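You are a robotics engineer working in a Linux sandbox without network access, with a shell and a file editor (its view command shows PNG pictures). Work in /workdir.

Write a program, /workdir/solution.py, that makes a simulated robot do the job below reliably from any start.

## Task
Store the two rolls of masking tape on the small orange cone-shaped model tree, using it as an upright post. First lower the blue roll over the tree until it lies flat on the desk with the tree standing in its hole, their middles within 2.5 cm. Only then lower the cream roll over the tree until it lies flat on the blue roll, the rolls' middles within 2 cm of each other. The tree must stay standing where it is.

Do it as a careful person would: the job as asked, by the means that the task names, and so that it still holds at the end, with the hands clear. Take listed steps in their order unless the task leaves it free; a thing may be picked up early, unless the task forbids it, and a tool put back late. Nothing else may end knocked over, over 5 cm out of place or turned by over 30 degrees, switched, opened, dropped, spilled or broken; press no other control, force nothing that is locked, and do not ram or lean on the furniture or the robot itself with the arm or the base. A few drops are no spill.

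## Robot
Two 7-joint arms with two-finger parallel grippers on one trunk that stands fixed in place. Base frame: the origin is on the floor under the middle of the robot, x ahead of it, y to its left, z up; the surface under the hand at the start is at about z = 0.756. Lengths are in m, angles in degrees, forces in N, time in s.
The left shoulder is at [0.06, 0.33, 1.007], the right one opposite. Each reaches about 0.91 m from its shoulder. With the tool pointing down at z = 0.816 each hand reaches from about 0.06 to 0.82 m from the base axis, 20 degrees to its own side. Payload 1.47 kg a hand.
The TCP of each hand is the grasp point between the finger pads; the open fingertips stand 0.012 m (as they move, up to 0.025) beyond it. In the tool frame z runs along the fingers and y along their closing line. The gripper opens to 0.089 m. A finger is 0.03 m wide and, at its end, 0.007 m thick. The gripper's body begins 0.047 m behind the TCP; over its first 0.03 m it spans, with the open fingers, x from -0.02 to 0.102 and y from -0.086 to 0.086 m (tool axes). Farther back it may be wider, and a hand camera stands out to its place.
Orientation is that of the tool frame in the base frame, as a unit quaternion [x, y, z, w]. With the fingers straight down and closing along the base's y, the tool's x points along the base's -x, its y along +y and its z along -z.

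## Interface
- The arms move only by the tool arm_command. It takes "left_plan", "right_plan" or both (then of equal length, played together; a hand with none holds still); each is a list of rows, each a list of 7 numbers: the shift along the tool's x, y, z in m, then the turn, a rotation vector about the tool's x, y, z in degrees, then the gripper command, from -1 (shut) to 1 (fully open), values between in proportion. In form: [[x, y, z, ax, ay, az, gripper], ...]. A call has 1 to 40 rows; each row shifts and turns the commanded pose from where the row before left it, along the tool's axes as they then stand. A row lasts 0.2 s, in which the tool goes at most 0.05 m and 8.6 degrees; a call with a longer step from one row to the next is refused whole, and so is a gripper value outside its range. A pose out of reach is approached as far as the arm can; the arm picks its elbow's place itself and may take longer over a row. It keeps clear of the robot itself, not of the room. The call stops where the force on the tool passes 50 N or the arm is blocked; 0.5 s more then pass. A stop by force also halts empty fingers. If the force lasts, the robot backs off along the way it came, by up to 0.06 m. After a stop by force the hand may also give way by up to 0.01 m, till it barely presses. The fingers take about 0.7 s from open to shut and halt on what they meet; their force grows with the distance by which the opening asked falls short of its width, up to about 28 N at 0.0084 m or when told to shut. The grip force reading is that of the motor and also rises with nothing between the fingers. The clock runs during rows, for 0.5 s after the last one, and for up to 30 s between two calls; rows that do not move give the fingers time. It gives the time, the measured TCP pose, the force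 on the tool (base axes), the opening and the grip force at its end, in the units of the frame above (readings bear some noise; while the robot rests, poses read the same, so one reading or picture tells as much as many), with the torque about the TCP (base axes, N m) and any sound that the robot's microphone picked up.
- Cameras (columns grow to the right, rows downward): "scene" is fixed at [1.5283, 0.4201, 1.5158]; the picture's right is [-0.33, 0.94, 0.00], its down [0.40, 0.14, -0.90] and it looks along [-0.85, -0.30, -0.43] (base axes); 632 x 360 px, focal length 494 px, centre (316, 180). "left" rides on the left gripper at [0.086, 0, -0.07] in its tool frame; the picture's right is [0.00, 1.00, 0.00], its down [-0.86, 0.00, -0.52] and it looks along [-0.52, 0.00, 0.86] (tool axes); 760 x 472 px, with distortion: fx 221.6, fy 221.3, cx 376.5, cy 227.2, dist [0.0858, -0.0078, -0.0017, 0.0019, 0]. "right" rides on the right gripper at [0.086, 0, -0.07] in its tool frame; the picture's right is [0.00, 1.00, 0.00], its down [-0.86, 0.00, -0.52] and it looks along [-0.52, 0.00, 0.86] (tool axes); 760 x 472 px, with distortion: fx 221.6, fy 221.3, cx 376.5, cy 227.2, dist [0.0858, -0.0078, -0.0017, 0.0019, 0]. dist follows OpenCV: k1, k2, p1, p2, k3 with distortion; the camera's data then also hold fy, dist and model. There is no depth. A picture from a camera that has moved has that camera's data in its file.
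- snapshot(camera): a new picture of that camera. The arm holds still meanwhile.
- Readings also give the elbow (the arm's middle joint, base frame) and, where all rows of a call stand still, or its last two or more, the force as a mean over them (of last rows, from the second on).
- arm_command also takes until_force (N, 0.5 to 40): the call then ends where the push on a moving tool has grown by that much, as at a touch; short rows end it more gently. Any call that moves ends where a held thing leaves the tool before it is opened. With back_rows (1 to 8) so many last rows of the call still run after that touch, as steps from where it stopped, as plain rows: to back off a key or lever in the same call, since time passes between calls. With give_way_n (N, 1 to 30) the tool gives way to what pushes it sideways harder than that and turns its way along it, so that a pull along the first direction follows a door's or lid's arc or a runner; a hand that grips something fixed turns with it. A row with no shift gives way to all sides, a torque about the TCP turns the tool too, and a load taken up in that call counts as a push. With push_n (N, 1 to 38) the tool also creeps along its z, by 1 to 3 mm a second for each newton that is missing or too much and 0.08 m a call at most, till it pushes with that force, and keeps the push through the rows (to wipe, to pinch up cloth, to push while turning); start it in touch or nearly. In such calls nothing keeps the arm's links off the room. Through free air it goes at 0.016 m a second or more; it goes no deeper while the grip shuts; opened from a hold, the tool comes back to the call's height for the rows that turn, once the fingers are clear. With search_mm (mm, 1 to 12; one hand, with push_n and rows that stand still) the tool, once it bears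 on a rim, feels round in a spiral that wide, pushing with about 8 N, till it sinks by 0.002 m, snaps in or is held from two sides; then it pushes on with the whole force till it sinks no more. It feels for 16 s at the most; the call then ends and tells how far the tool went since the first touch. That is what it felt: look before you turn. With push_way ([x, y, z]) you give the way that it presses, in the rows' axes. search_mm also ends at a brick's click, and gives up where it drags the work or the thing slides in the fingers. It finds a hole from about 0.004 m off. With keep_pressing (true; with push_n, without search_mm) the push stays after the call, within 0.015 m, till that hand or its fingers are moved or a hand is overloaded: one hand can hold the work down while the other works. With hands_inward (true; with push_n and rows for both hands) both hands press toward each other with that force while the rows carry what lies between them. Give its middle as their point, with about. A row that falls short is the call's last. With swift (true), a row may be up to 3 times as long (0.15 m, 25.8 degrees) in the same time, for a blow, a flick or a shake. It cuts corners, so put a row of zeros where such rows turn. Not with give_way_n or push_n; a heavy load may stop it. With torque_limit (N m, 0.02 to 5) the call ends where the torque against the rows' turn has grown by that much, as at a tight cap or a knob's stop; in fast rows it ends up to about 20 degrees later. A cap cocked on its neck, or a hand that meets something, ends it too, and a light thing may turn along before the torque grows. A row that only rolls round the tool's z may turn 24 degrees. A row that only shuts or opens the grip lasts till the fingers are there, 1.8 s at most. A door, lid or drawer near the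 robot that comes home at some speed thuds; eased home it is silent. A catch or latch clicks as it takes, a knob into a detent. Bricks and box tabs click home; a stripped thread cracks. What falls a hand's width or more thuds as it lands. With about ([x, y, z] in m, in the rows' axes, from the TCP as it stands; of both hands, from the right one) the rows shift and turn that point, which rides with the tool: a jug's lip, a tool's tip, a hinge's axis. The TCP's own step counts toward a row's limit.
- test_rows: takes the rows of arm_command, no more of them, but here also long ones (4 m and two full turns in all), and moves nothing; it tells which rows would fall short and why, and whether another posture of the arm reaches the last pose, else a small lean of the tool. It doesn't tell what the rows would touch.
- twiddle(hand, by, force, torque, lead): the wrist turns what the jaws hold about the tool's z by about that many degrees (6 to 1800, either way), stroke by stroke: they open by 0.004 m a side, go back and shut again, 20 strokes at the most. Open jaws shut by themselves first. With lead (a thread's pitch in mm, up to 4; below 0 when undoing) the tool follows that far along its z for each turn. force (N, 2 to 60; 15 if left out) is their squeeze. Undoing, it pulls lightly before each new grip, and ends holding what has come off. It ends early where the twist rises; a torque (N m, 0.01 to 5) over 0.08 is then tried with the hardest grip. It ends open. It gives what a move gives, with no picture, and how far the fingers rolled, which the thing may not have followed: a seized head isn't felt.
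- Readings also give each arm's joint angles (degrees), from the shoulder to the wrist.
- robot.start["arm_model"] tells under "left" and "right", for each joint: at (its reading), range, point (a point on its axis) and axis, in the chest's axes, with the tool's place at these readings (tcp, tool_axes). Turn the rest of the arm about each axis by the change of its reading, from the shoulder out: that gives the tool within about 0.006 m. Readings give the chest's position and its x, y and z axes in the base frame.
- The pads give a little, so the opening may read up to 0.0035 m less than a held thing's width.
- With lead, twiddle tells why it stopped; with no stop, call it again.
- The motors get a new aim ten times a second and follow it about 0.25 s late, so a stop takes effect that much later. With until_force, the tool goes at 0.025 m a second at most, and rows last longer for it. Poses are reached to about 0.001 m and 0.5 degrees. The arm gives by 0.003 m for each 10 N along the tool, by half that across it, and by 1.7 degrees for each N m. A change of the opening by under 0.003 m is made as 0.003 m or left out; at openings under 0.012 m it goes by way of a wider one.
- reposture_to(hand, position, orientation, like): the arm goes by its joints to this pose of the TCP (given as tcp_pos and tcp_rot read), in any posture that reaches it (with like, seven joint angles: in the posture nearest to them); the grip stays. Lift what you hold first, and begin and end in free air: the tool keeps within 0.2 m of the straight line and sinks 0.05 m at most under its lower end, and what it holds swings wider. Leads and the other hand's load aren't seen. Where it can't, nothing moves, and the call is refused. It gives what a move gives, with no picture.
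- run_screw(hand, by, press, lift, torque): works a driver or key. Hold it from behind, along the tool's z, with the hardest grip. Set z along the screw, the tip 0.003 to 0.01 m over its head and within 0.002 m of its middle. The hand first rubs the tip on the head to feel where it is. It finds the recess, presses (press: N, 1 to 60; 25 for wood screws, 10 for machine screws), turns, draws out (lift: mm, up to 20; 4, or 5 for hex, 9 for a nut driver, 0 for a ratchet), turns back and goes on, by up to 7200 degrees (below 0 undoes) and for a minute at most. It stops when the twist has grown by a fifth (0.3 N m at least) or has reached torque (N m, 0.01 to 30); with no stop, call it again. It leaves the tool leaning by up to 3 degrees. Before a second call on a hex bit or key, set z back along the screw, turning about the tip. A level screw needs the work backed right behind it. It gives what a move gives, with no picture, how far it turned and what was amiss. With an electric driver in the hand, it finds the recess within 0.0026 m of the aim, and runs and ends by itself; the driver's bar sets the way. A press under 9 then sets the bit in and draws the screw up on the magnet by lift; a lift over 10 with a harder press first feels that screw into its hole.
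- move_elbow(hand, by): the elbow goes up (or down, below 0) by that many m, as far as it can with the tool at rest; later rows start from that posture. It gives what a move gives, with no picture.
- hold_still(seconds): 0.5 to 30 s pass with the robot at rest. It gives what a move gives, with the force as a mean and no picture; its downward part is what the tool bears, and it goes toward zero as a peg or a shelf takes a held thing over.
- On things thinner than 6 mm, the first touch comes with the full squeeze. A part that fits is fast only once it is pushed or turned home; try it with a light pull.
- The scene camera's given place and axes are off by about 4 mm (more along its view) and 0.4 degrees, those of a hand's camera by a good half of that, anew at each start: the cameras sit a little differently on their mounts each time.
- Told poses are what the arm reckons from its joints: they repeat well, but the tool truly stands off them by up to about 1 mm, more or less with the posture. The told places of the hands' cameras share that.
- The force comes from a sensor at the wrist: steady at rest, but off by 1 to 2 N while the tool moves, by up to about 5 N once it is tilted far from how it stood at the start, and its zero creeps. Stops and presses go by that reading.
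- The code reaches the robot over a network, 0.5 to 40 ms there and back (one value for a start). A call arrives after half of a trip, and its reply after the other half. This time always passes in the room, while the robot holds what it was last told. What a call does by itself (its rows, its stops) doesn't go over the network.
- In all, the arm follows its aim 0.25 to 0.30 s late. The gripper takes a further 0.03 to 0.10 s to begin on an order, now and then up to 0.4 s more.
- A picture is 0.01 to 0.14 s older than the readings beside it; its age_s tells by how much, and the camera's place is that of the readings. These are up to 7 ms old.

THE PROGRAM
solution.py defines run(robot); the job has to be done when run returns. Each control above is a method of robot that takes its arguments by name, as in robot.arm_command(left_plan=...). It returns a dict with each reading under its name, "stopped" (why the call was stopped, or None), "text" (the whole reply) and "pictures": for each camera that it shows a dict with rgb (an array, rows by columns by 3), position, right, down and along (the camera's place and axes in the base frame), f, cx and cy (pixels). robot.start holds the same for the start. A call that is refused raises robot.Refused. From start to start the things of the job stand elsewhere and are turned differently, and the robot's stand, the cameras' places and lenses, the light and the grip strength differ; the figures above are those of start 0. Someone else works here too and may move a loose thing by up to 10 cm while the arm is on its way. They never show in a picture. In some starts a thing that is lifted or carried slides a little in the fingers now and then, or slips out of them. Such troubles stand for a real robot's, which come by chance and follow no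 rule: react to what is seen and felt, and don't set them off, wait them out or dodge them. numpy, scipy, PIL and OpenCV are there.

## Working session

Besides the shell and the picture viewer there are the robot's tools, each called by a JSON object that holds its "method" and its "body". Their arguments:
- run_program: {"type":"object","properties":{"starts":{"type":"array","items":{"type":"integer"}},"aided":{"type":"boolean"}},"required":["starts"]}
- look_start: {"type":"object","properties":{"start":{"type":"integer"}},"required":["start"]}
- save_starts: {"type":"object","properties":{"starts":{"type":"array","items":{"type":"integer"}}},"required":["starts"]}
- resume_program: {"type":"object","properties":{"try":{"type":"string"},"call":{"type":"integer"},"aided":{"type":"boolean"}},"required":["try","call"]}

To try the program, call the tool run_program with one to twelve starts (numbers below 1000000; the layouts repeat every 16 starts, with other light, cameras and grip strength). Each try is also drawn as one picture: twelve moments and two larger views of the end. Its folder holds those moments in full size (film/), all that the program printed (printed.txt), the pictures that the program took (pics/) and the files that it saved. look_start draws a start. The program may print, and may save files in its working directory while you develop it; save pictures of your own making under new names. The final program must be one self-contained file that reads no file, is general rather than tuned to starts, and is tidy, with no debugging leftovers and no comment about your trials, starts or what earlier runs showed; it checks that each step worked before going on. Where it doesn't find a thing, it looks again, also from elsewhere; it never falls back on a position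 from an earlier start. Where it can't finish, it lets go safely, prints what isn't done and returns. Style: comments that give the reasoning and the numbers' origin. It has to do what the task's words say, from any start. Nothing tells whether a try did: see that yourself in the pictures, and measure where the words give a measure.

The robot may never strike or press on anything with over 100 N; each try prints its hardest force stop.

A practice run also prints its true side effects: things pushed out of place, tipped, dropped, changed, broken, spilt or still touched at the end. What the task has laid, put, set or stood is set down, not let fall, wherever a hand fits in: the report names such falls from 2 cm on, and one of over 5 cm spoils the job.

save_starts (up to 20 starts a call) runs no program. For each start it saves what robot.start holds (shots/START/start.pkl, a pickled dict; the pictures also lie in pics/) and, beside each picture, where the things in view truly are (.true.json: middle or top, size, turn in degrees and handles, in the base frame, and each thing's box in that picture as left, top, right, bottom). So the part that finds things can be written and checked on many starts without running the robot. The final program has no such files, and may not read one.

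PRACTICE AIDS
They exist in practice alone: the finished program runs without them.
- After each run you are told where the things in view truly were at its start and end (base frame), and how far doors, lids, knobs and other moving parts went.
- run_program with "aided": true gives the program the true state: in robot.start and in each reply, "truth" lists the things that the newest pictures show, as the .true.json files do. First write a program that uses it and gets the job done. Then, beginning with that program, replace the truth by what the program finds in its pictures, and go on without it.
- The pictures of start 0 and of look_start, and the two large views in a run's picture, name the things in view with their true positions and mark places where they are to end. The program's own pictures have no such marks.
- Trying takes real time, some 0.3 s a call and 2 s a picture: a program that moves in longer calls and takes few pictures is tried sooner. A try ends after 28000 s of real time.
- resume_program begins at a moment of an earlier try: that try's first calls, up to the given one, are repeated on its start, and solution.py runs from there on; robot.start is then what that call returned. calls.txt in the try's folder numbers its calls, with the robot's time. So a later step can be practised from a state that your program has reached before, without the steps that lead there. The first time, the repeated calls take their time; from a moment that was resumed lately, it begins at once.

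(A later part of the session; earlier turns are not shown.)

View /tmp/a.png

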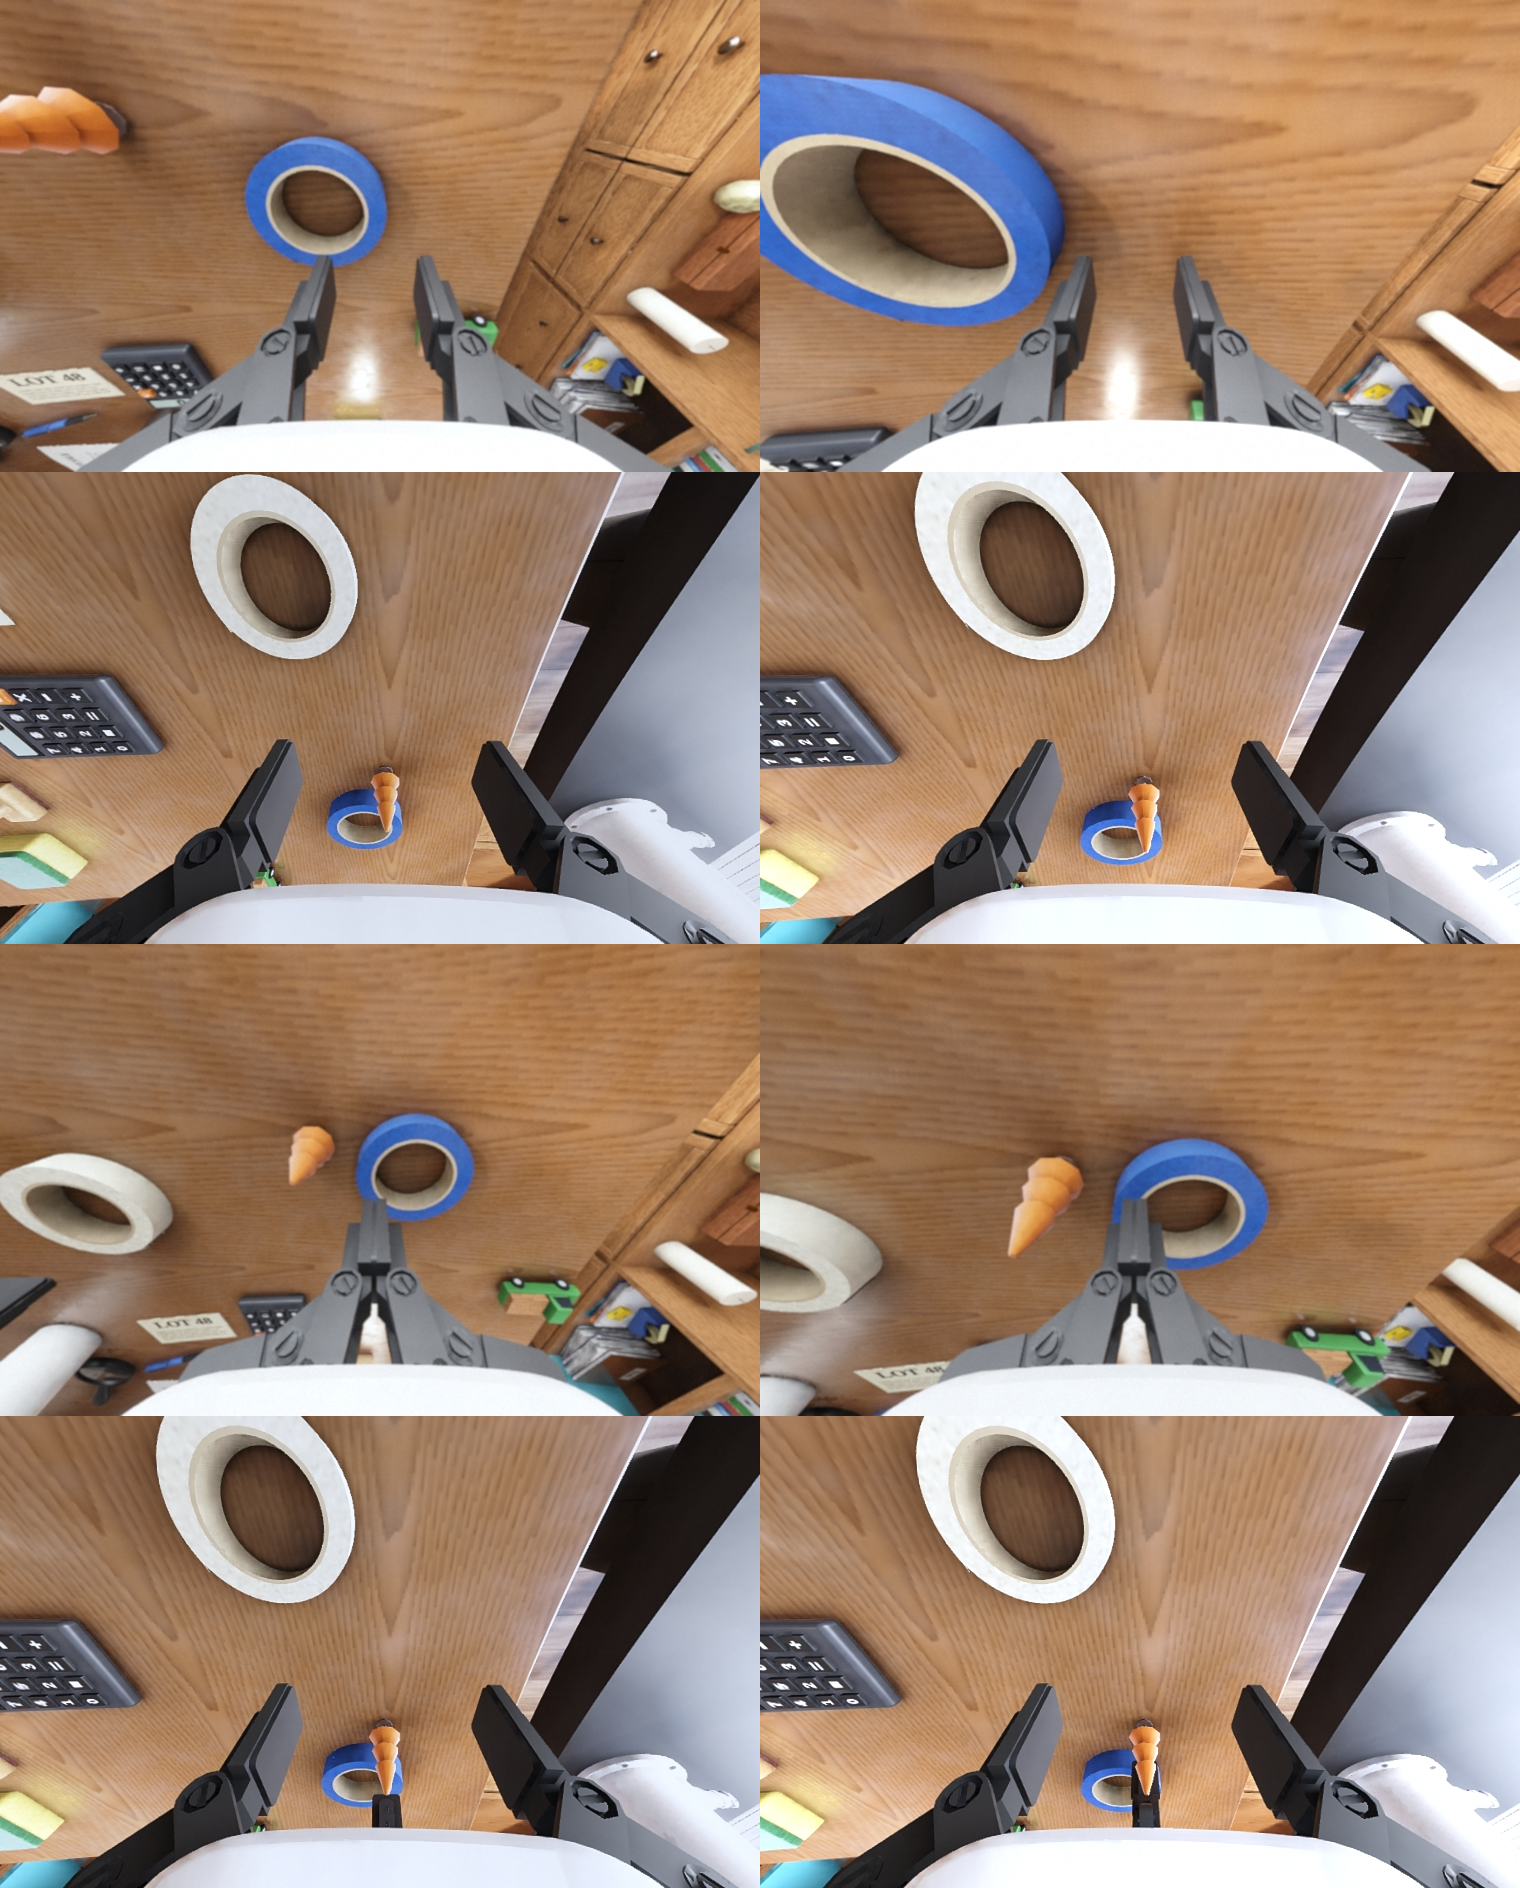

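```bash
cd /workdir && cat > dev/util.py <<'EOF'
import numpy as np, cv2, json, pickle
from PIL import Image
def project(pic,P):
    P=np.asarray(P,float); d=P-np.asarray(pic['position'])
    z=d@np.asarray(pic['along']); x=d@np.asarray(pic['right'])/z; y=d@np.asarray(pic['down'])/z
    if 'dist' in pic:
        k1,k2,p1,p2,k3=pic['dist']; r2=x*x+y*y; s=1+r2*(k1+r2*(k2+r2*k3))
        x,y=x*s+2*p1*x*y+p2*(r2+2*x*x), y*s+p1*(r2+2*y*y)+2*p2*x*y
    return np.stack([pic['f']*x+pic['cx'],pic.get('fy',pic['f'])*y+pic['cy']],-1)
def load(path):
    p=json.load(open(path+'.json')); p['rgb']=np.array(Image.open(path+'.png').convert('RGB')); return p
def circ(c,r,z,n=64):
    a=np.linspace(0,2*np.pi,n); return np.stack([c[0]+r*np.cos(a),c[1]+r*np.sin(a),z+0*a],1)
def crop(pic,c,half,k,curves=()):
    u,v=project(pic,c); u0,v0=int(u-half),int(v-half)
    M=np.array([[k,0,-(u0-0.5)*k-0.5],[0,k,-(v0-0.5)*k-0.5]],float)
    im=cv2.warpAffine(pic['rgb'],M,(2*half*k,2*half*k),flags=cv2.INTER_CUBIC)
    for cu in curves:
        q=project(pic,cu)@M[:,:2].T+M[:,2]
        cv2.polylines(im,[np.round(q*16).astype(np.int32)],False,(0,255,0),1,cv2.LINE_AA,4)
    return im
def plane(pic,o,ex,ey,w,h,res):
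    X,Y=np.meshgrid(np.arange(w)*res,np.arange(h)*res)
    P=np.array(o)+X[...,None]*np.array(ex)+Y[...,None]*np.array(ey)
    q=project(pic,P).astype(np.float32)
    return cv2.remap(pic['rgb'],q[...,0],q[...,1],cv2.INTER_CUBIC)
EOF
python3 -c "
import sys; sys.path.insert(0,'dev')
from util import *
d='runs/002_start7/pics/'
T=np.array([0.412,0.199,0.756])
out=[]
for n in ['022_right','021_left','026_scene']:
    p=load(d+n); v=T-np.array(p['position']); v[2]=0; v/=np.linalg.norm(v); ex=np.array([v[1],-v[0],0])
    im=plane(p,T-0.04*ex+[0,0,0.1],ex,[0,0,-1],400,600,0.0002)
    for z in range(0,100,10): cv2.line(im,(0,500-z*5),(30,500-z*5),(0,255,0))
    for x in range(0,400,50): cv2.line(im,(x,570),(x,600),(0,255,0))
    out.append(im)
B=[0.446,0.305]
o2=[]
for n in ['002_left','021_left','017_left']:
    p=load(d+n)
    im=plane(p,[B[0]+.07,B[1]+.07,0.781],[0,-1,0],[-1,0,0],400,400,0.00035)
    for r in (0.056,0.038,0.041): cv2.circle(im,(200,200),int(r/0.00035),(0,255,0))
    o2.append(im)
p=load(d+'026_scene')
im=plane(p,[0.412,0.255-0.12,0.756+0.16],[0,1,0],[0,0,-1],1200,900,0.0002)
for z in range(0,160,10): cv2.line(im,(0,800-z*5),(30,800-z*5),(0,255,0))
for x in range(0,1200,50): cv2.line(im,(x,0),(x,20),(0,255,0))
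Image.fromarray(np.vstack([np.hstack(out),np.hstack(o2),im])).save('/tmp/a.png')
"
```

```text
(no output)
```

View /tmp/a.png

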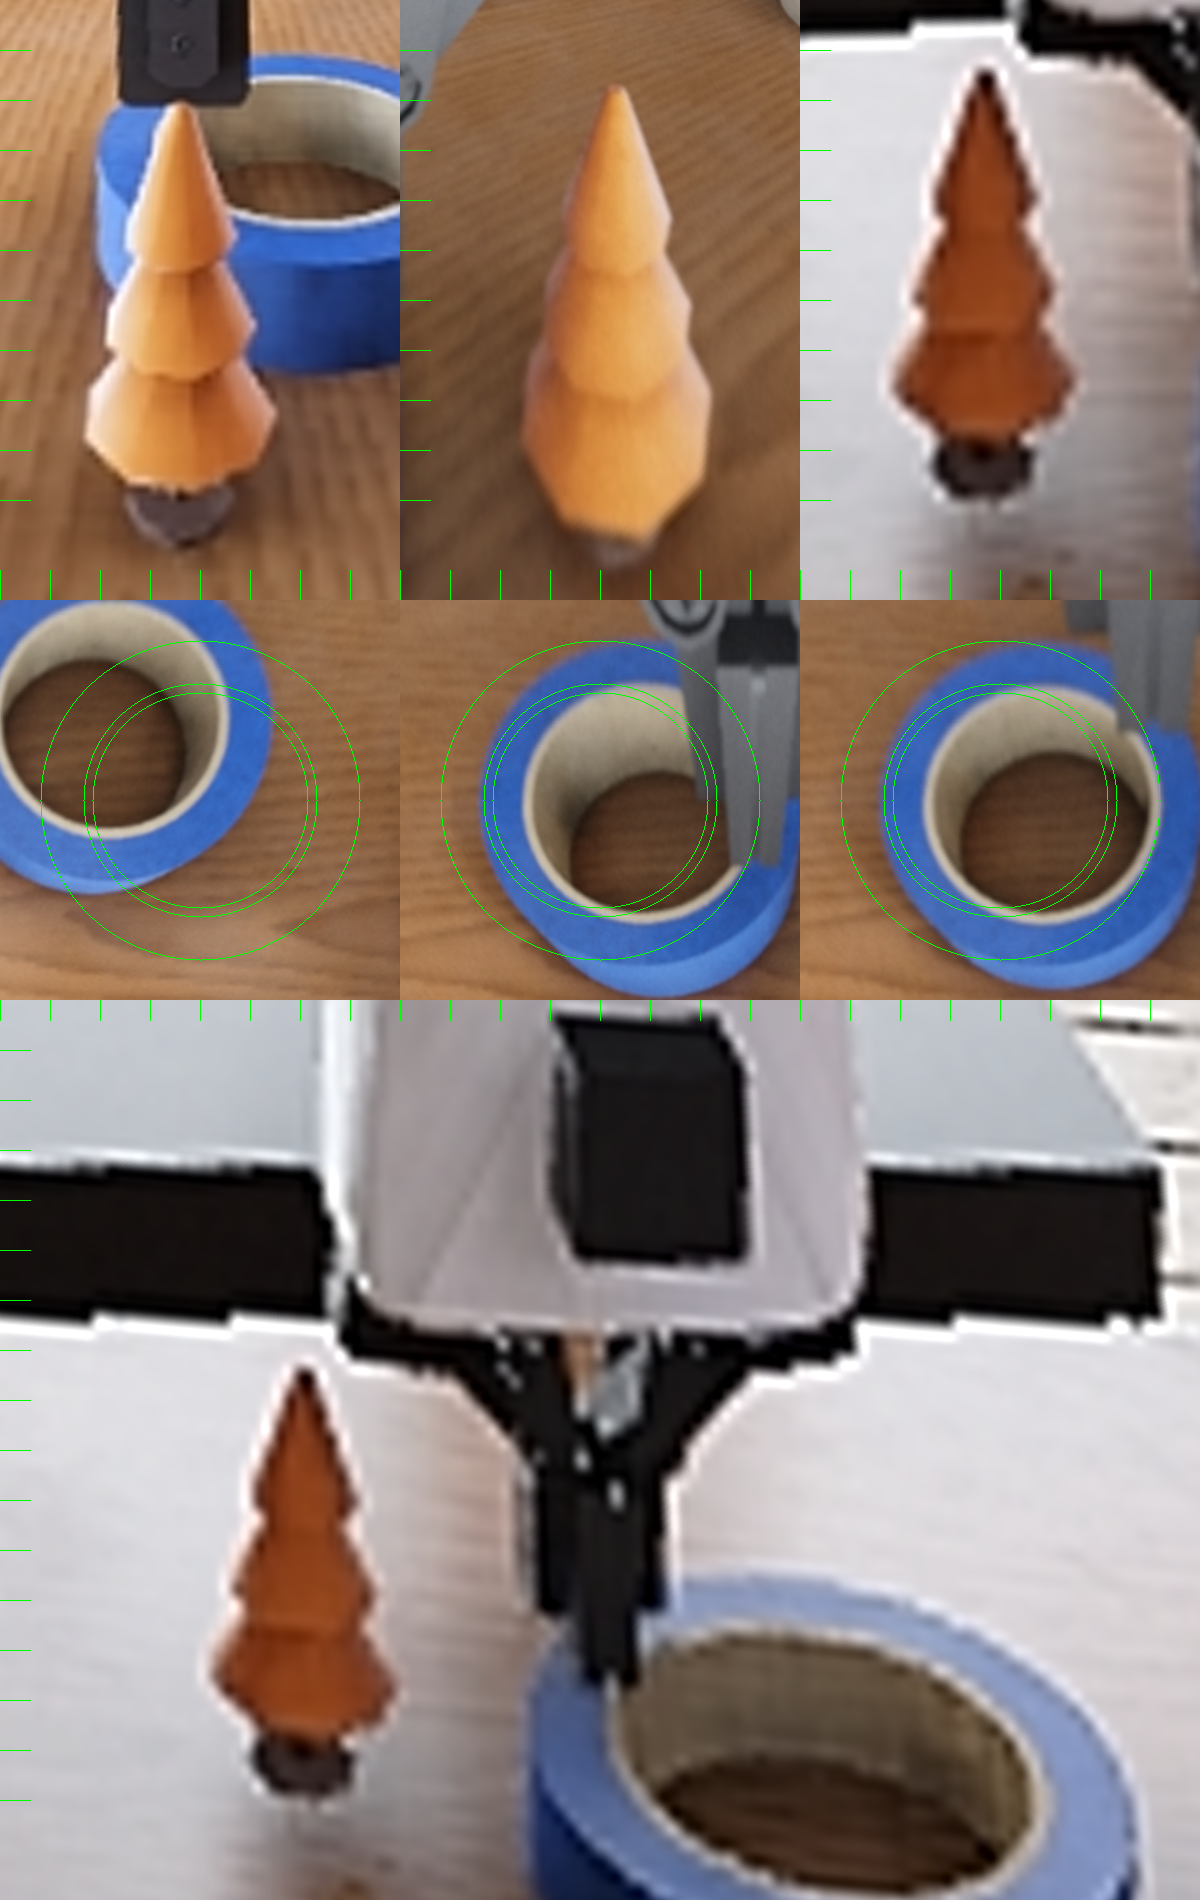

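```bash
cd /workdir && cat > dev/proto.py <<'EOF'
import numpy as np, pickle, json
from scipy.spatial.transform import Rotation as Rot
Z0=0.756; TAU=np.radians(30); UP=np.array([0,0,1.])
SH={'left':np.array([0.06,0.33]),'right':np.array([0.06,-0.33])}
def wrap(a): return (a+np.pi)%(2*np.pi)-np.pi
def axes(psi,tau=TAU):
    h=np.array([np.cos(psi),np.sin(psi),0]); z=np.sin(tau)*h-np.cos(tau)*UP; x=np.cos(tau)*h+np.sin(tau)*UP
    return np.stack([x,np.cross(z,x),z],1)
def gcmd(w): return float(np.clip(w/0.0445-1,-1,1))
def run(robot):
    S={'r':robot.start,'g':{'left':1.0,'right':1.0},'n':0,'psi':{},'tau':{'left':0.,'right':0.}}
    K={}
    def note(r):
        for t in r.get('truth',[]):
            if t['name']=='model tree': K['tree']=t
        rolls=[t for t in r.get('truth',[]) if t['name']=='masking tape']
        if 'blue' not in K:
            rolls.sort(key=lambda t:t['centre'][1]); K['cream'],K['blue']=rolls[0],rolls[-1]; return
        if len(rolls)==2:
            d=lambda a,b:np.linalg.norm(np.array(a['centre'])-b['centre'])
            if min(d(rolls[0],K['blue']),d(rolls[1],K['cream']))>min(d(rolls[1],K['blue']),d(rolls[0],K['cream'])): rolls.reverse()
            K['blue'],K['cream']=rolls
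        elif len(rolls)==1:
            d=lambda b:np.linalg.norm(np.array(rolls[0]['centre'])-b['centre'])
            o='cream' if S.get('cur')=='blue' else 'blue'
            K[o if d(K[o])<0.003 else S['cur']]=rolls[0]
    note(robot.start)
    def pose(h): return np.array(S['r'][h+'_tcp_pos']),Rot.from_quat(S['r'][h+'_tcp_rot']).as_matrix()
    for h in SH:
        p,_=pose(h); az=np.arctan2(*(p[:2]-SH[h])[::-1]); q7=S['r'][h+'_joint angles'][6]
        print(h,'az',np.degrees(az),S['r'][h+'_joint angles'])
        S['psi'][h]=np.pi*(np.sign(q7) if h=='left' else -np.sign(q7))
    def rows(h,p,psi,tau,step,n=None):
        p0,R0=pose(h); a0,t0=S['psi'][h],S['tau'][h]
        m=max(1,int(np.ceil(max(np.linalg.norm(p-p0)/step,np.degrees(np.hypot(psi-a0,tau-t0))/7.5))))
        if n is None: return m
        out=[]; Rp,pp=R0,p0
        for i in range(1,n+1):
            f=i/n; R=axes(a0+(psi-a0)*f,t0+(tau-t0)*f); q=p0+(p-p0)*f
            out.append([float(v) for v in (*(Rp.T@(q-pp)),*np.degrees(Rot.from_matrix(Rp.T@R).as_rotvec()),S['g'][h])]); Rp,pp=R,q
        return out
    def moves(T,step=0.035,**kw):
        n=max(rows(h,np.array(t[0]),t[1],t[2],step) for h,t in T.items())
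        r=robot.arm_command(**{h+'_plan':rows(h,np.array(t[0]),t[1],t[2],step,n) for h,t in T.items()},**kw); S['r']=r
        for h,t in T.items():
            S['psi'][h],S['tau'][h]=t[1],t[2]; p,R=pose(h)
            print(f"t={r['t']} {h} to",np.round(t[0],3),round(np.degrees(t[1])),'err',np.round((p-t[0])*1000,1),round(np.degrees(Rot.from_matrix(R.T@axes(t[1],t[2])).magnitude()),1),'q',r[h+'_joint angles'],'elb',r[h+'_elbow'],'F',r[h+'_contact_force'],'o',r[h+'_opening'],r[h+'_grip_force'],r['stopped'] or '')
        return r
    def move(h,p,psi=None,w=None,**kw):
        if w is not None: S['g'][h]=gcmd(w)
        return moves({h:(np.array(p),S['psi'][h] if psi is None else psi,TAU)},**kw)
    def grip(h,w):
        S['g'][h]=gcmd(w); r=robot.arm_command(**{h+'_plan':[[0,0,0,0,0,0,S['g'][h]]]}); S['r']=r
        print('grip',w,r[h+'_opening'],r[h+'_grip_force'],r[h+'_contact_force'],r['stopped'] or '')
    def snap(c,tag):
        r=robot.snapshot(camera=c); note(r)
        d={'pic':r['pictures'][c],'K':dict(K),'tag':tag,'cam':c,'cur':S.get('cur'),'r':{k:v for k,v in S['r'].items() if k not in('pictures','truth','text','arm_model')}}
        pickle.dump(d,open(f'snap{S["n"]:02d}_{c}_{tag}.pkl','wb')); S['n']+=1
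        print('   snap',tag,{k:(v['centre'],v['tilt']) for k,v in K.items()})
    PARK={'left':(np.array([0.36,0.46,Z0+0.2]),np.radians(-80),TAU),'right':(np.array([0.36,-0.46,Z0+0.2]),np.radians(80),TAU)}
    moves({h:(np.array([0.36,pose(h)[0][1],Z0+0.2]),S['psi'][h],0.) for h in SH})
    moves({h:(PARK[h][0],S['psi'][h]*0.6,0.) for h in SH})
    moves(PARK)
    snap('left','park'); snap('right','park')
    def tcp_for(c,psi,s,z):
        R=axes(psi); h=np.array([np.cos(psi),np.sin(psi),0])
        p=np.array([c[0],c[1],z])-s*0.0445*R[:,1]+(0.006-0.0125)*h
        return p
    def comfort(h,p,psi):
        w=p-0.247*axes(psi)[:,2]; v=w[:2]-SH[h]; d=np.hypot(*v); az=np.arctan2(v[1],v[0])
        return 20*max(0,0.30-d)+20*max(0,d-0.52)+3*max(0,abs(psi-az)-np.radians(110))+1.0*w[0]+2*max(0,abs(w[1])-0.45)
    PS=np.radians(np.arange(-150,151,15))
    for k,name in enumerate(['blue','cream']):
        S['cur']=name
        for attempt in range(4):
            c=np.array(K[name]['centre']); T=np.array(K['tree']['centre'])
            h='left' if c[1]+T[1]>0 else 'right'; o='right' if h=='left' else 'left'
            if np.linalg.norm(pose(o)[0]-PARK[o][0])>0.02: moves({o:PARK[o]})
            zg=Z0+0.0115+0.025*np.cos(TAU)
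            def cost(psi,s):
                p=tcp_for(c,psi,s,zg); w=p-0.07*axes(psi)[:,2]
                return comfort(h,p,psi)+10*max(0,0.14-np.hypot(*(w-T)[:2]))+p[0]
            psi,s=min(((a,s) for a in PS for s in(1,-1)),key=lambda x:cost(*x))
            print('PICK',name,h,np.degrees(psi),s)
            move(h,tcp_for(c,psi,s,Z0+0.15),psi,w=0.046); snap(h,'hover')
            for z in (0.07,None):
                c=np.array(K[name]['centre'])
                if z: move(h,tcp_for(c,psi,s,Z0+z))
                else: move(h,tcp_for(c,psi,s,zg),step=0.005,until_force=5)
                snap(h,'low' if z else 'bottom')
            if np.linalg.norm(np.array(K[name]['centre'])-c)>0.005:
                move(h,pose(h)[0]+[0,0,0.11]); continue
            grip(h,0); snap(h,'shut')
            move(h,pose(h)[0]+[0,0,0.1]); snap(h,'lifted')
            print('rel',np.round(pose(h)[1].T@(np.array(K[name]['centre'])-pose(h)[0]),4))
            if S['r'][h+'_opening']<0.01: continue
            T=np.array(K['tree']['centre'])
            psi2=min(PS,key=lambda a:comfort(h,tcp_for(T,a,s,zg),a)+0.02*abs(a-psi))
            move(h,tcp_for(T,psi2,s,zg+0.1),psi2,step=0.03); snap(h,'over')
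            if S['r'][h+'_opening']<0.01: continue
            for dz in (0.09,0.05):
                p,R=pose(h); rel=np.array(K[name]['centre'])-p; T=np.array(K['tree']['centre'])
                print('rel',np.round(R.T@rel,4))
                goal=T-s*0.007*axes(psi2)[:,1]-0.003*np.array([np.cos(psi2),np.sin(psi2),0]); goal[2]=Z0+0.0125+dz
                move(h,goal-rel,step=0.01); snap(h,'lower')
            p,R=pose(h); rel=np.array(K[name]['centre'])-p
            goal[2]=Z0+0.0125+0.025*k+0.008
            move(h,goal-rel,step=0.005,until_force=4); snap(h,'near')
            move(h,pose(h)[0]-[0,0,0.016],step=0.0015,until_force=4); snap(h,'down'); snap('scene','down')
            grip(h,S['r'][h+'_opening']+0.007); snap(h,'open')
            move(h,pose(h)[0]+[0,0,0.04],step=0.008); move(h,pose(h)[0]+[0,0,0.08]); snap(h,'after')
            break
    moves(PARK); snap('left','end'); snap('right','end'); snap('scene','end')
EOF
cp dev/proto.py solution.py; python3 - <<'EOF'
import pickle,numpy as np
for s in range(16):
    d=pickle.load(open(f'/workdir/shots/{s}/start.pkl','rb'))
    for h,sy in(('left',.33),('right',-.33)):
        p=d[h+'_tcp_pos']; print(s,h,round(np.degrees(np.arctan2(p[1]-sy,p[0]-.06))),d[h+'_joint angles'],d[h+'_elbow'],np.round(d['arm_model'][h]['axis'][6]),end=' | ')
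    print()
EOF
```

```text
0 left -22 [39.1, -16.8, -14.9, 122.4, -4.5, 73.8, -153.9] [0.0399, 0.3631, 1.3021] [-0. -0.  1.] | 0 right 15 [75.1, -40.8, -43.9, 127.7, -27.2, 84.9, -138.4] [0.0528, -0.497, 1.2541] [ 0. -0. -1.] | 
1 left -14 [34.7, -27.6, -15.5, 120.7, -7.0, 86.1, -158.5] [-0.007, 0.3929, 1.2901] [0. 0. 1.] | 1 right 25 [86.3, -21.8, -51.7, 115.8, -17.4, 78.6, -139.7] [0.0959, -0.411, 1.2911] [ 0. -0. -1.] | 
2 left 28 [-71.2, -25.2, 34.5, 119.5, 14.1, 82.0, 138.7] [0.0609, 0.24, 1.2909] [0. 0. 1.] | 2 right 48 [44.6, 3.7, 3.9, 92.0, -0.3, 84.3, -131.5] [0.1079, -0.2769, 1.2961] [ 0.  0. -1.] | 
3 left -30 [60.9, -27.2, -22.6, 116.9, -10.1, 88.5, -139.1] [0.0328, 0.4191, 1.29] [0. 0. 1.] | 3 right 34 [59.0, -20.6, -19.9, 113.1, -6.9, 86.3, -139.3] [0.0462, -0.3881, 1.299] [ 0.  0. -1.] | 
4 left -25 [73.8, -40.6, -30.2, 119.9, -19.3, 96.2, -132.2] [0.0419, 0.4871, 1.2589] [-0. -0.  1.] | 4 right 27 [61.1, -11.5, -30.8, 112.4, -6.0, 77.5, -147.9] [0.0769, -0.355, 1.3031] [ 0.  0. -1.] | 
5 left -26 [40.3, -11.5, -13.1, 116.7, -2.7, 74.6, -151.8] [0.061, 0.345, 1.3041] [0. 0. 1.] | 5 right 18 [78.9, -34.1, -44.0, 116.5, -22.9, 89.5, -139.5] [0.07, -0.468, 1.2709] [ 0. -0. -1.] | 
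6 left 27 [-43.0, -20.0, 12.6, 111.0, 4.3, 88.4, 148.8] [0.0302, 0.286, 1.2999] [-0. -0.  1.] | 6 right 40 [32.5, 10.4, 9.1, 86.1, -1.6, 83.6, -138.4] [0.1428, -0.2669, 1.286] [-0.  0. -1.] | 
7 left 16 [-66.8, -17.8, 44.3, 118.2, 12.7, 75.1, 152.7] [0.073, 0.2659, 1.298] [ 0. -0.  1.] | 7 right 38 [25.6, 8.1, 14.2, 84.0, -2.0, 88.1, -140.3] [0.1371, -0.2789, 1.29] [-0. -0. -1.] | 
8 left -1 [59.5, -50.5, -31.0, 123.1, -24.0, 102.0, -146.7] [-0.0168, 0.5141, 1.228] [ 0. -0.  1.] | 8 right 44 [39.6, -3.8, 4.1, 110.3, 0.2, 73.4, -136.4] [0.0828, -0.3059, 1.3031] [ 0. -0. -1.] | 
9 left -33 [61.0, -22.9, -22.2, 117.8, -8.5, 83.6, -138.6] [0.0437, 0.4, 1.296] [ 0. -0.  1.] | 9 right 17 [77.2, -37.1, -44.8, 124.4, -25.4, 84.4, -138.6] [0.0641, -0.4808, 1.263] [ 0. -0. -1.] | 
10 left 5 [-64.2, -41.6, 41.6, 126.3, 26.3, 87.6, 148.2] [0.0191, 0.166, 1.2521] [-0.  0.  1.] | 10 right 40 [35.9, -9.4, 4.1, 109.6, 0.6, 79.7, -140.2] [0.061, -0.3249, 1.3052] [ 0. -0. -1.] | 
11 left -38 [26.5, 7.0, 12.7, 89.3, -1.6, 83.8, -140.7] [0.1321, 0.2809, 1.292] [-0.  0.  1.] | 11 right -17 [-62.1, -32.2, 34.8, 126.6, 17.9, 81.2, 145.6] [0.03, -0.2101, 1.278] [ 0. -0. -1.] | 
12 left 6 [57.0, -40.2, -48.6, 130.3, -29.7, 80.3, -158.4] [0.004, 0.488, 1.2529] [-0. -0.  1.] | 12 right 41 [36.5, -8.3, 3.9, 104.0, 0.5, 84.4, -139.7] [0.0659, -0.322, 1.304] [-0. -0. -1.] | 
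13 left -35 [51.7, -18.6, -13.9, 116.8, -4.5, 81.4, -140.9] [0.0422, 0.3728, 1.3009] [ 0. -0.  1.] | 13 right 29 [63.3, -31.5, -24.8, 120.7, -12.6, 88.3, -137.9] [0.029, -0.4401, 1.282] [ 0.  0. -1.] | 
14 left -37 [50.0, -15.8, -11.3, 115.1, -3.1, 80.4, -140.7] [0.049, 0.3599, 1.3028] [-0. -0.  1.] | 14 right 27 [62.3, -33.9, -24.3, 121.4, -13.2, 90.1, -138.3] [0.022, -0.45, 1.2769] [-0.  0. -1.] | 
15 left 30 [-58.7, -22.0, 22.7, 112.7, 8.3, 87.8, 142.1] [0.0439, 0.2639, 1.2972] [-0. -0.  1.] | 15 right 38 [22.8, 17.2, 18.5, 81.1, -5.5, 82.5, -138.9] [0.1779, -0.2631, 1.2721] [ 0. -0. -1.] | 
```

{"method": "run_program", "body": {"starts": [0,7,11], "aided": true}}

```text
start 0: the program ran to its end; ended at 63 s after 62 calls; force stops 0; side effects: none; picture: runs/003_start0/film.png
truly, at the start (base frame, m): masking tape middle [0.368, 0.372, 0.768], turned -1.0 degrees; desk window side top [0.38, -0.01, 0.756], turned 90.0 degrees; masking tape middle [0.402, -0.36, 0.768], turned -82.0 degrees; model tree middle [0.379, -0.089, 0.796], turned 90.0 degrees; desk lamp arm middle [0.596, -0.134, 1.292], turned to 0.1 degrees (shut -15.0, open 35.0); model lorry middle [0.65, 0.275, 0.776], turned 90.0 degrees; calculator zero key middle [0.702, 0.128, 0.771], slid to -0.0 (shut 0.0, open 0.002); desk lamp middle [0.605, -0.45, 1.041], turned 90.0 degrees; calculator point key middle [0.702, 0.106, 0.771], slid to -0.0 (shut 0.0, open 0.002); calculator equals key middle [0.702, 0.084, 0.771], slid to -0.0 (shut 0.0, open 0.002); calculator plus key middle [0.702, 0.062, 0.771], slid to -0.0 (shut 0.0, open 0.002); calculator one key middle [0.724, 0.128, 0.771], slid to -0.0 (shut 0.0, open 0.002); desk lamp switch middle [0.642, -0.42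, 0.783], turned to -0.0 degrees (shut 0.0, open 40.0); calculator two key middle [0.724, 0.106, 0.771], slid to -0.0 (shut 0.0, open 0.002); calculator three key middle [0.724, 0.084, 0.771], slid to -0.0 (shut 0.0, open 0.002); calculator minus key middle [0.724, 0.062, 0.771], slid to -0.0 (shut 0.0, open 0.002)
truly, at the end (base frame, m): masking tape middle [0.376, -0.096, 0.768], turned -91.0 degrees; desk window side top [0.38, -0.01, 0.756], turned 90.0 degrees; masking tape middle [0.373, -0.094, 0.793], turned -24.0 degrees; model tree middle [0.379, -0.089, 0.796], turned 90.0 degrees; desk lamp middle [0.605, -0.45, 1.041], turned 90.0 degrees; desk lamp switch middle [0.642, -0.42, 0.783], turned to -0.0 degrees (shut 0.0, open 40.0); model lorry middle [0.65, 0.275, 0.776], turned 90.0 degrees
truly, parts that move: desk lamp arm turns from -15 (shut) to 35 (open) degrees: 0.1 at the start, 0.1 to 0.1 on the way, 0.1 at the end; calculator zero key slides from 0 (shut) to 2 (open) mm: -0 at the start, -0 to -0 on the way, -0 at the end; calculator point key slides from 0 (shut) to 2 (open) mm: -0 at the start, -0 to -0 on the way, -0 at the end; calculator equals key slides from 0 (shut) to 2 (open) mm: -0 at the start, -0 to -0 on the way, -0 at the end; calculator plus key slides from 0 (shut) to 2 (open) mm: -0 at the start, -0 to -0 on the way, -0 at the end; calculator one key slides from 0 (shut) to 2 (open) mm: -0 at the start, -0 to -0 on the way, -0 at the end; desk lamp switch turns from 0 (shut) to 40 (open) degrees: -0 at the start, -0 to -0 on the way, -0 at the end; calculator two key slides from 0 (shut) to 2 (open) mm: -0 at the start, -0 to -0 on the way, -0 at the end
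1, -30.2, 69.9, 159.6, -3.7, 27.4, 85.5] elb [-0.053, -0.2459, 1.2689] F [0.7, 0.3, -0.6] o 0.0216 28.0 
   snap lower {'tree': ([0.379, -0.089, 0.796], 0), 'cream': ([0.373, -0.094, 0.818], 0), 'blue': ([0.376, -0.096, 0.768], 0)}
t=53.4 right to [ 0.344 -0.129  0.822] -30 err [-0.1 -0.6  0.5] 0.3 q [-21.4, -28.7, 75.4, 160.1, -5.4, 23.9, 87.7] elb [-0.0419, -0.236, 1.27] F [0.7, 0.1, -0.4] o 0.0216 27.5 
   snap near {'tree': ([0.379, -0.089, 0.796], 0), 'cream': ([0.373, -0.094, 0.802], 0), 'blue': ([0.376, -0.096, 0.768], 0)}
t=55.6 right to [ 0.344 -0.129  0.806] -30 err [0.4 0.1 8.1] 0.4 q [-24.6, -27.9, 78.4, 160.1, -5.9, 22.3, 89.0] elb [-0.0352, -0.2301, 1.2709] F [0.4, 0.2, 0.8] o 0.0216 27.7 stopped in row 8 (right hand): the force on the tool changed by as much as was asked; the commanded pose now lies on the row's line, as far along as the tool got
   snap down {'tree': ([0.379, -0.089, 0.796], 0), 'cream': ([0.373, -0.094, 0.794], 0), 'blue': ([0.376, -0.096, 0.768], 0)}
   snap down {'tree': ([0.379, -0.089, 0.796], 0), 'cream': ([0.373, -0.094, 0.794], 0), 'blue': ([0.376, -0.096, 0.768], 0)}
grip 0.0286 0.0288 0.1 [0.5, 0.2, 0.6] 
   snap open {'tree': ([0.379, -0.089, 0.796], 0), 'cream': ([0.373, -0.094, 0.793], 0), 'blue': ([0.376, -0.096, 0.768], 0)}
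t=58.4 right to [ 0.344 -0.129  0.854] -30 err [ 0.1  0.6 -0. ] 0.3 q [-11.7, -31.8, 65.1, 159.0, -2.4, 30.4, 82.7] elb [-0.063, -0.2561, 1.268] F [0.5, 0.4, 0.2] o 0.0288 0.1 
t=59.6 right to [ 0.344 -0.129  0.934] -30 err [ 0.2 -1.   0.8] 0.4 q [-0.5, -40.0, 49.5, 153.5, 1.3, 45.9, 72.8] elb [-0.102, -0.289, 1.253] F [0.5, 0.5, 0.3] o 0.0288 0.0 
   snap after {'tree': ([0.379, -0.089, 0.796], 0), 'cream': ([0.373, -0.094, 0.793], 0), 'blue': ([0.376, -0.096, 0.768], 0)}
t=63.2 left to [0.36  0.46  0.956] -80 err [-0.8  0.2  0.4] 0.4 q [13.2, -26.4, -48.9, 138.2, 8.6, 71.0, -114.4] elb [-0.0281, 0.391, 1.2849] F [-0.2, 0.3, -0.3] o 0.0279 0.1 
t=63.2 right to [ 0.36  -0.46   0.956] 80 err [-2.   0.  -0.8] 0.4 q [38.8, -53.0, -67.0, 137.8, -18.1, 73.6, -88.6] elb [-0.082, -0.5058, 1.2] F [-0.1, -0.2, -0.4] o 0.0288 0.1 
   snap end {'tree': ([0.379, -0.089, 0.796], 0), 'cream': ([0.373, -0.094, 0.793], 0), 'blue': ([0.376, -0.096, 0.768], 0)}
   snap end {'tree': ([0.379, -0.089, 0.796], 0), 'cream': ([0.373, -0.094, 0.793], 0), 'blue': ([0.376, -0.096, 0.768], 0)}
   snap end {'tree': ([0.379, -0.089, 0.796], 0), 'cream': ([0.373, -0.094, 0.793], 0), 'blue': ([0.376, -0.096, 0.768], 0)}

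start 7: the program ran to its end; ended at 54 s after 61 calls; force stops 0; side effects: none; picture: runs/003_start7/film.png
truly, at the start (base frame, m): masking tape middle [0.474, 0.339, 0.768], turned 61.0 degrees; desk window side top [0.38, -0.01, 0.756], turned 90.0 degrees; masking tape middle [0.489, -0.033, 0.768], turned 123.0 degrees; model tree middle [0.412, 0.199, 0.796], turned 90.0 degrees; desk lamp arm middle [0.596, -0.134, 1.292], turned to 0.1 degrees (shut -15.0, open 35.0); model lorry middle [0.65, 0.484, 0.776], turned 90.0 degrees; calculator plus key middle [0.702, 0.062, 0.771], slid to -0.0 (shut 0.0, open 0.002); calculator equals key middle [0.702, 0.084, 0.771], slid to -0.0 (shut 0.0, open 0.002); calculator point key middle [0.702, 0.106, 0.771], slid to -0.0 (shut 0.0, open 0.002); calculator minus key middle [0.724, 0.062, 0.771], slid to -0.0 (shut 0.0, open 0.002); calculator zero key middle [0.702, 0.128, 0.771], slid to -0.0 (shut 0.0, open 0.002); calculator three key middle [0.724, 0.084, 0.771], slid to -0.0 (shut 0.0, open 0.002); calculator two key middle [0.724, 0.106, 0.771], slid to -0.0 (shut 0.0, open 0.002); calculator times key middle [0.746, 0.062, 0.771], slid to -0.0 (shut 0.0, open 0.002); calculator one key middle [0.724, 0.128, 0.771], slid to -0.0 (shut 0.0, open 0.002)
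truly, at the end (base frame, m): masking tape middle [0.409, 0.191, 0.768], turned 132.0 degrees; desk window side top [0.38, -0.01, 0.756], turned 90.0 degrees; masking tape middle [0.413, 0.192, 0.793], turned 168.0 degrees; model tree middle [0.412, 0.199, 0.796], turned 90.0 degrees; desk lamp middle [0.605, -0.45, 1.041], turned 90.0 degrees; desk lamp switch middle [0.642, -0.42, 0.783], turned to -0.0 degrees (shut 0.0, open 40.0); model lorry middle [0.65, 0.484, 0.776], turned 90.0 degrees
truly, parts that move: desk lamp arm turns from -15 (shut) to 35 (open) degrees: 0.1 at the start, 0.1 to 0.1 on the way, 0.1 at the end; calculator plus key slides from 0 (shut) to 2 (open) mm: -0 at the start, -0 to -0 on the way, -0 at the end; calculator equals key slides from 0 (shut) to 2 (open) mm: -0 at the start, -0 to -0 on the way, -0 at the end; calculator point key slides from 0 (shut) to 2 (open) mm: -0 at the start, -0 to -0 on the way, -0 at the end; calculator minus key slides from 0 (shut) to 2 (open) mm: -0 at the start, -0 to -0 on the way, -0 at the end; calculator zero key slides from 0 (shut) to 2 (open) mm: -0 at the start, -0 to -0 on the way, -0 at the end; calculator three key slides from 0 (shut) to 2 (open) mm: -0 at the start, -0 to -0 on the way, -0 at the end; calculator two key slides from 0 (shut) to 2 (open) mm: -0 at the start, -0 to -0 on the way, -0 at the end
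9] 15 err [-0.  -0.9 -0.2] 0.6 q [-39.5, -29.8, 83.3, 157.8, 19.7, 11.4, 43.2] elb [-0.0151, 0.2009, 1.2639] F [-0.2, -0.4, -1.0] o 0.0216 24.8 
   snap lower {'tree': ([0.412, 0.199, 0.796], 0), 'cream': ([0.41, 0.19, 0.818], 1), 'blue': ([0.409, 0.191, 0.768], 0)}
t=45.0 left to [0.417 0.146 0.822] 15 err [-0.1  0.3  0.3] 0.3 q [-46.0, -29.1, 90.5, 158.3, 19.1, 7.2, 45.0] elb [-0.002, 0.1909, 1.2631] F [-0.1, -0.2, -1.3] o 0.0216 25.0 
   snap near {'tree': ([0.412, 0.199, 0.796], 0), 'cream': ([0.412, 0.192, 0.802], 1), 'blue': ([0.409, 0.191, 0.768], 0)}
t=47.1 left to [0.417 0.146 0.806] 15 err [0.7 0.2 7.8] 0.2 q [-49.6, -28.3, 94.1, 158.5, 18.6, 4.9, 45.1] elb [0.0079, 0.1879, 1.263] F [-0.8, -0.4, 0.6] o 0.0216 24.6 stopped in row 8 (left hand): the force on the tool changed by as much as was asked; the commanded pose now lies on the row's line, as far along as the tool got
   snap down {'tree': ([0.412, 0.199, 0.796], 0), 'cream': ([0.413, 0.192, 0.794], 1), 'blue': ([0.409, 0.191, 0.768], 0)}
   snap down {'tree': ([0.412, 0.199, 0.796], 0), 'cream': ([0.413, 0.192, 0.794], 1), 'blue': ([0.409, 0.191, 0.768], 0)}
grip 0.0286 0.0288 0.1 [-0.5, -0.4, 0.3] 
   snap open {'tree': ([0.412, 0.199, 0.796], 0), 'cream': ([0.413, 0.192, 0.793], 0), 'blue': ([0.409, 0.191, 0.768], 0)}
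t=49.9 left to [0.417 0.147 0.854] 15 err [-0.7  0.1  0.3] 0.4 q [-34.7, -31.5, 77.8, 157.8, 20.0, 14.1, 42.0] elb [-0.029, 0.2058, 1.263] F [-0.6, -0.3, 0.0] o 0.0288 0.1 
t=51.0 left to [0.417 0.147 0.935] 15 err [ 0.3  0.  -0.2] 0.6 q [-21.1, -39.7, 58.3, 152.8, 20.0, 31.5, 35.5] elb [-0.0789, 0.2291, 1.25] F [-0.1, -0.3, -0.3] o 0.0288 0.0 
   snap after {'tree': ([0.412, 0.199, 0.796], 0), 'cream': ([0.413, 0.192, 0.793], 0), 'blue': ([0.409, 0.191, 0.768], 0)}
t=54.4 left to [0.36  0.46  0.956] -80 err [-1.7  0.  -0.2] 0.7 q [15.8, -28.5, -51.4, 138.7, 6.8, 70.4, -112.4] elb [-0.0359, 0.4002, 1.2801] F [-0.2, -0.3, 0.0] o 0.0288 0.0 
t=54.4 right to [ 0.36  -0.46   0.956] 80 err [ 0.4  0.1 -0.4] 0.4 q [-8.7, -18.9, -29.6, 137.6, 18.2, 73.3, -123.5] elb [0.0049, -0.348, 1.2988] F [-0.3, 0.1, -0.3] o 0.0888 0.0 
   snap end {'tree': ([0.412, 0.199, 0.796], 0), 'cream': ([0.413, 0.192, 0.793], 0), 'blue': ([0.409, 0.191, 0.768], 0)}
   snap end {'tree': ([0.412, 0.199, 0.796], 0), 'cream': ([0.413, 0.192, 0.793], 0), 'blue': ([0.409, 0.191, 0.768], 0)}
   snap end {'tree': ([0.412, 0.199, 0.796], 0), 'cream': ([0.413, 0.192, 0.793], 0), 'blue': ([0.409, 0.191, 0.768], 0)}

start 11: the program ran to its end; ended at 64 s after 68 calls; force stops 0; side effects: none; picture: runs/003_start11/film.png
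truly, at the start (base frame, m): masking tape middle [0.366, -0.037, 0.768], turned 177.0 degrees; desk window side top [0.38, -0.06, 0.756], turned 90.0 degrees; masking tape middle [0.487, -0.192, 0.768], turned 33.0 degrees; model tree middle [0.315, -0.336, 0.796], turned 90.0 degrees; desk lamp arm middle [0.596, -0.184, 1.292], turned to 0.1 degrees (shut -15.0, open 35.0); desk lamp middle [0.605, -0.5, 1.041], turned 90.0 degrees; desk lamp switch middle [0.642, -0.47, 0.783], turned to -0.0 degrees (shut 0.0, open 40.0); calculator plus key middle [0.702, 0.012, 0.771], slid to -0.0 (shut 0.0, open 0.002); calculator equals key middle [0.702, 0.034, 0.771], slid to -0.0 (shut 0.0, open 0.002); model lorry middle [0.65, 0.175, 0.776], turned 90.0 degrees; calculator point key middle [0.702, 0.056, 0.771], slid to -0.0 (shut 0.0, open 0.002); calculator zero key middle [0.702, 0.078, 0.771], slid to -0.0 (shut 0.0, open 0.002); calculator minus key middle [0.724, 0.012, 0.771], slid to -0.0 (shut 0.0, open 0.002); calculator three key middle [0.724, 0.034, 0.771], slid to -0.0 (shut 0.0, open 0.002); calculator two key middle [0.724, 0.056, 0.771], slid to -0.0 (shut 0.0, open 0.002); calculator one key middle [0.724, 0.078, 0.771], slid to -0.0 (shut 0.0, open 0.002)
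truly, at the end (base frame, m): masking tape middle [0.321, -0.331, 0.768], turned 114.0 degrees; desk window side top [0.38, -0.06, 0.756], turned 90.0 degrees; masking tape middle [0.322, -0.34, 0.793], turned 138.0 degrees; model tree middle [0.315, -0.336, 0.796], turned 90.0 degrees; desk lamp middle [0.605, -0.5, 1.041], turned 90.0 degrees; desk lamp switch middle [0.642, -0.47, 0.783], turned to -0.0 degrees (shut 0.0, open 40.0); model lorry middle [0.65, 0.175, 0.776], turned 90.0 degrees
truly, parts that move: desk lamp arm turns from -15 (shut) to 35 (open) degrees: 0.1 at the start, 0.1 to 0.1 on the way, 0.1 at the end; desk lamp switch turns from 0 (shut) to 40 (open) degrees: -0 at the start, -0 to -0 on the way, -0 at the end; calculator plus key slides from 0 (shut) to 2 (open) mm: -0 at the start, -0 to -0 on the way, -0 at the end; calculator equals key slides from 0 (shut) to 2 (open) mm: -0 at the start, -0 to -0 on the way, -0 at the end; calculator point key slides from 0 (shut) to 2 (open) mm: -0 at the start, -0 to -0 on the way, -0 at the end; calculator zero key slides from 0 (shut) to 2 (open) mm: -0 at the start, -0 to -0 on the way, -0 at the end; calculator minus key slides from 0 (shut) to 2 (open) mm: -0 at the start, -0 to -0 on the way, -0 at the end; calculator three key slides from 0 (shut) to 2 (open) mm: -0 at the start, -0 to -0 on the way, -0 at the end
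6, -50.2, 160.1, 18.0, 40.8, -110.8] elb [-0.0009, -0.4038, 1.2891] F [-0.4, 0.3, -1.0] o 0.0217 20.2 
   snap lower {'tree': ([0.315, -0.336, 0.796], 0), 'cream': ([0.32, -0.341, 0.818], 0), 'blue': ([0.321, -0.331, 0.768], 0)}
t=56.4 right to [ 0.364 -0.359  0.822] 75 err [-0.8 -0.5  0.9] 0.2 q [29.2, -20.5, -53.6, 160.4, 21.8, 38.2, -114.8] elb [0.0171, -0.4031, 1.2919] F [-0.6, 0.5, -0.9] o 0.0217 20.2 
   snap near {'tree': ([0.315, -0.336, 0.796], 0), 'cream': ([0.321, -0.341, 0.803], 0), 'blue': ([0.321, -0.331, 0.768], 0)}
t=58.6 right to [ 0.363 -0.359  0.807] 75 err [0.7 0.1 7.3] 0.2 q [32.2, -18.6, -56.3, 160.6, 24.9, 36.4, -118.1] elb [0.0271, -0.4021, 1.294] F [0.0, 0.4, 0.2] o 0.0217 19.3 stopped in row 8 (right hand): the force on the tool changed by as much as was asked; the commanded pose now lies on the row's line, as far along as the tool got
   snap down {'tree': ([0.315, -0.336, 0.796], 0), 'cream': ([0.322, -0.34, 0.794], 0), 'blue': ([0.321, -0.331, 0.768], 0)}
   snap down {'tree': ([0.315, -0.336, 0.796], 0), 'cream': ([0.322, -0.34, 0.794], 0), 'blue': ([0.321, -0.331, 0.768], 0)}
grip 0.0287 0.0288 0.0 [-0.2, 0.8, -0.2] 
   snap open {'tree': ([0.315, -0.336, 0.796], 0), 'cream': ([0.322, -0.34, 0.793], 0), 'blue': ([0.321, -0.331, 0.768], 0)}
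t=61.4 right to [ 0.363 -0.359  0.854] 75 err [-0.4 -0.1 -0.4] 0.4 q [22.6, -26.5, -47.7, 159.7, 15.7, 43.2, -108.2] elb [-0.016, -0.4041, 1.2849] F [0.0, 0.5, -0.1] o 0.0288 0.1 
t=62.6 right to [ 0.363 -0.359  0.934] 75 err [-0.2  0.7  0.8] 0.5 q [15.7, -36.5, -38.1, 153.3, 9.5, 58.3, -96.8] elb [-0.067, -0.3991, 1.2671] F [-0.1, 0.6, -0.2] o 0.0288 0.1 
   snap after {'tree': ([0.315, -0.336, 0.796], 0), 'cream': ([0.322, -0.34, 0.793], 0), 'blue': ([0.321, -0.331, 0.768], 0)}
t=63.8 left to [0.36  0.46  0.956] -80 err [-0.2  0.1 -0.3] 0.3 q [-7.6, -19.1, -30.7, 137.6, 17.8, 73.4, -123.3] elb [0.004, 0.35, 1.2991] F [0.2, -0.6, -0.2] o 0.0887 0.2 
t=63.8 right to [ 0.36  -0.46   0.956] 80 err [ 0.  -0.9 -0.6] 0.4 q [17.6, -27.8, -53.0, 137.8, 7.0, 71.0, -112.6] elb [-0.031, -0.403, 1.2811] F [-0.1, 0.4, 0.0] o 0.0288 0.0 
   snap end {'tree': ([0.315, -0.336, 0.796], 0), 'cream': ([0.322, -0.34, 0.793], 0), 'blue': ([0.321, -0.331, 0.768], 0)}
   snap end {'tree': ([0.315, -0.336, 0.796], 0), 'cream': ([0.322, -0.34, 0.793], 0), 'blue': ([0.321, -0.331, 0.768], 0)}
   snap end {'tree': ([0.315, -0.336, 0.796], 0), 'cream': ([0.322, -0.34, 0.793], 0), 'blue': ([0.321, -0.331, 0.768], 0)}
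```

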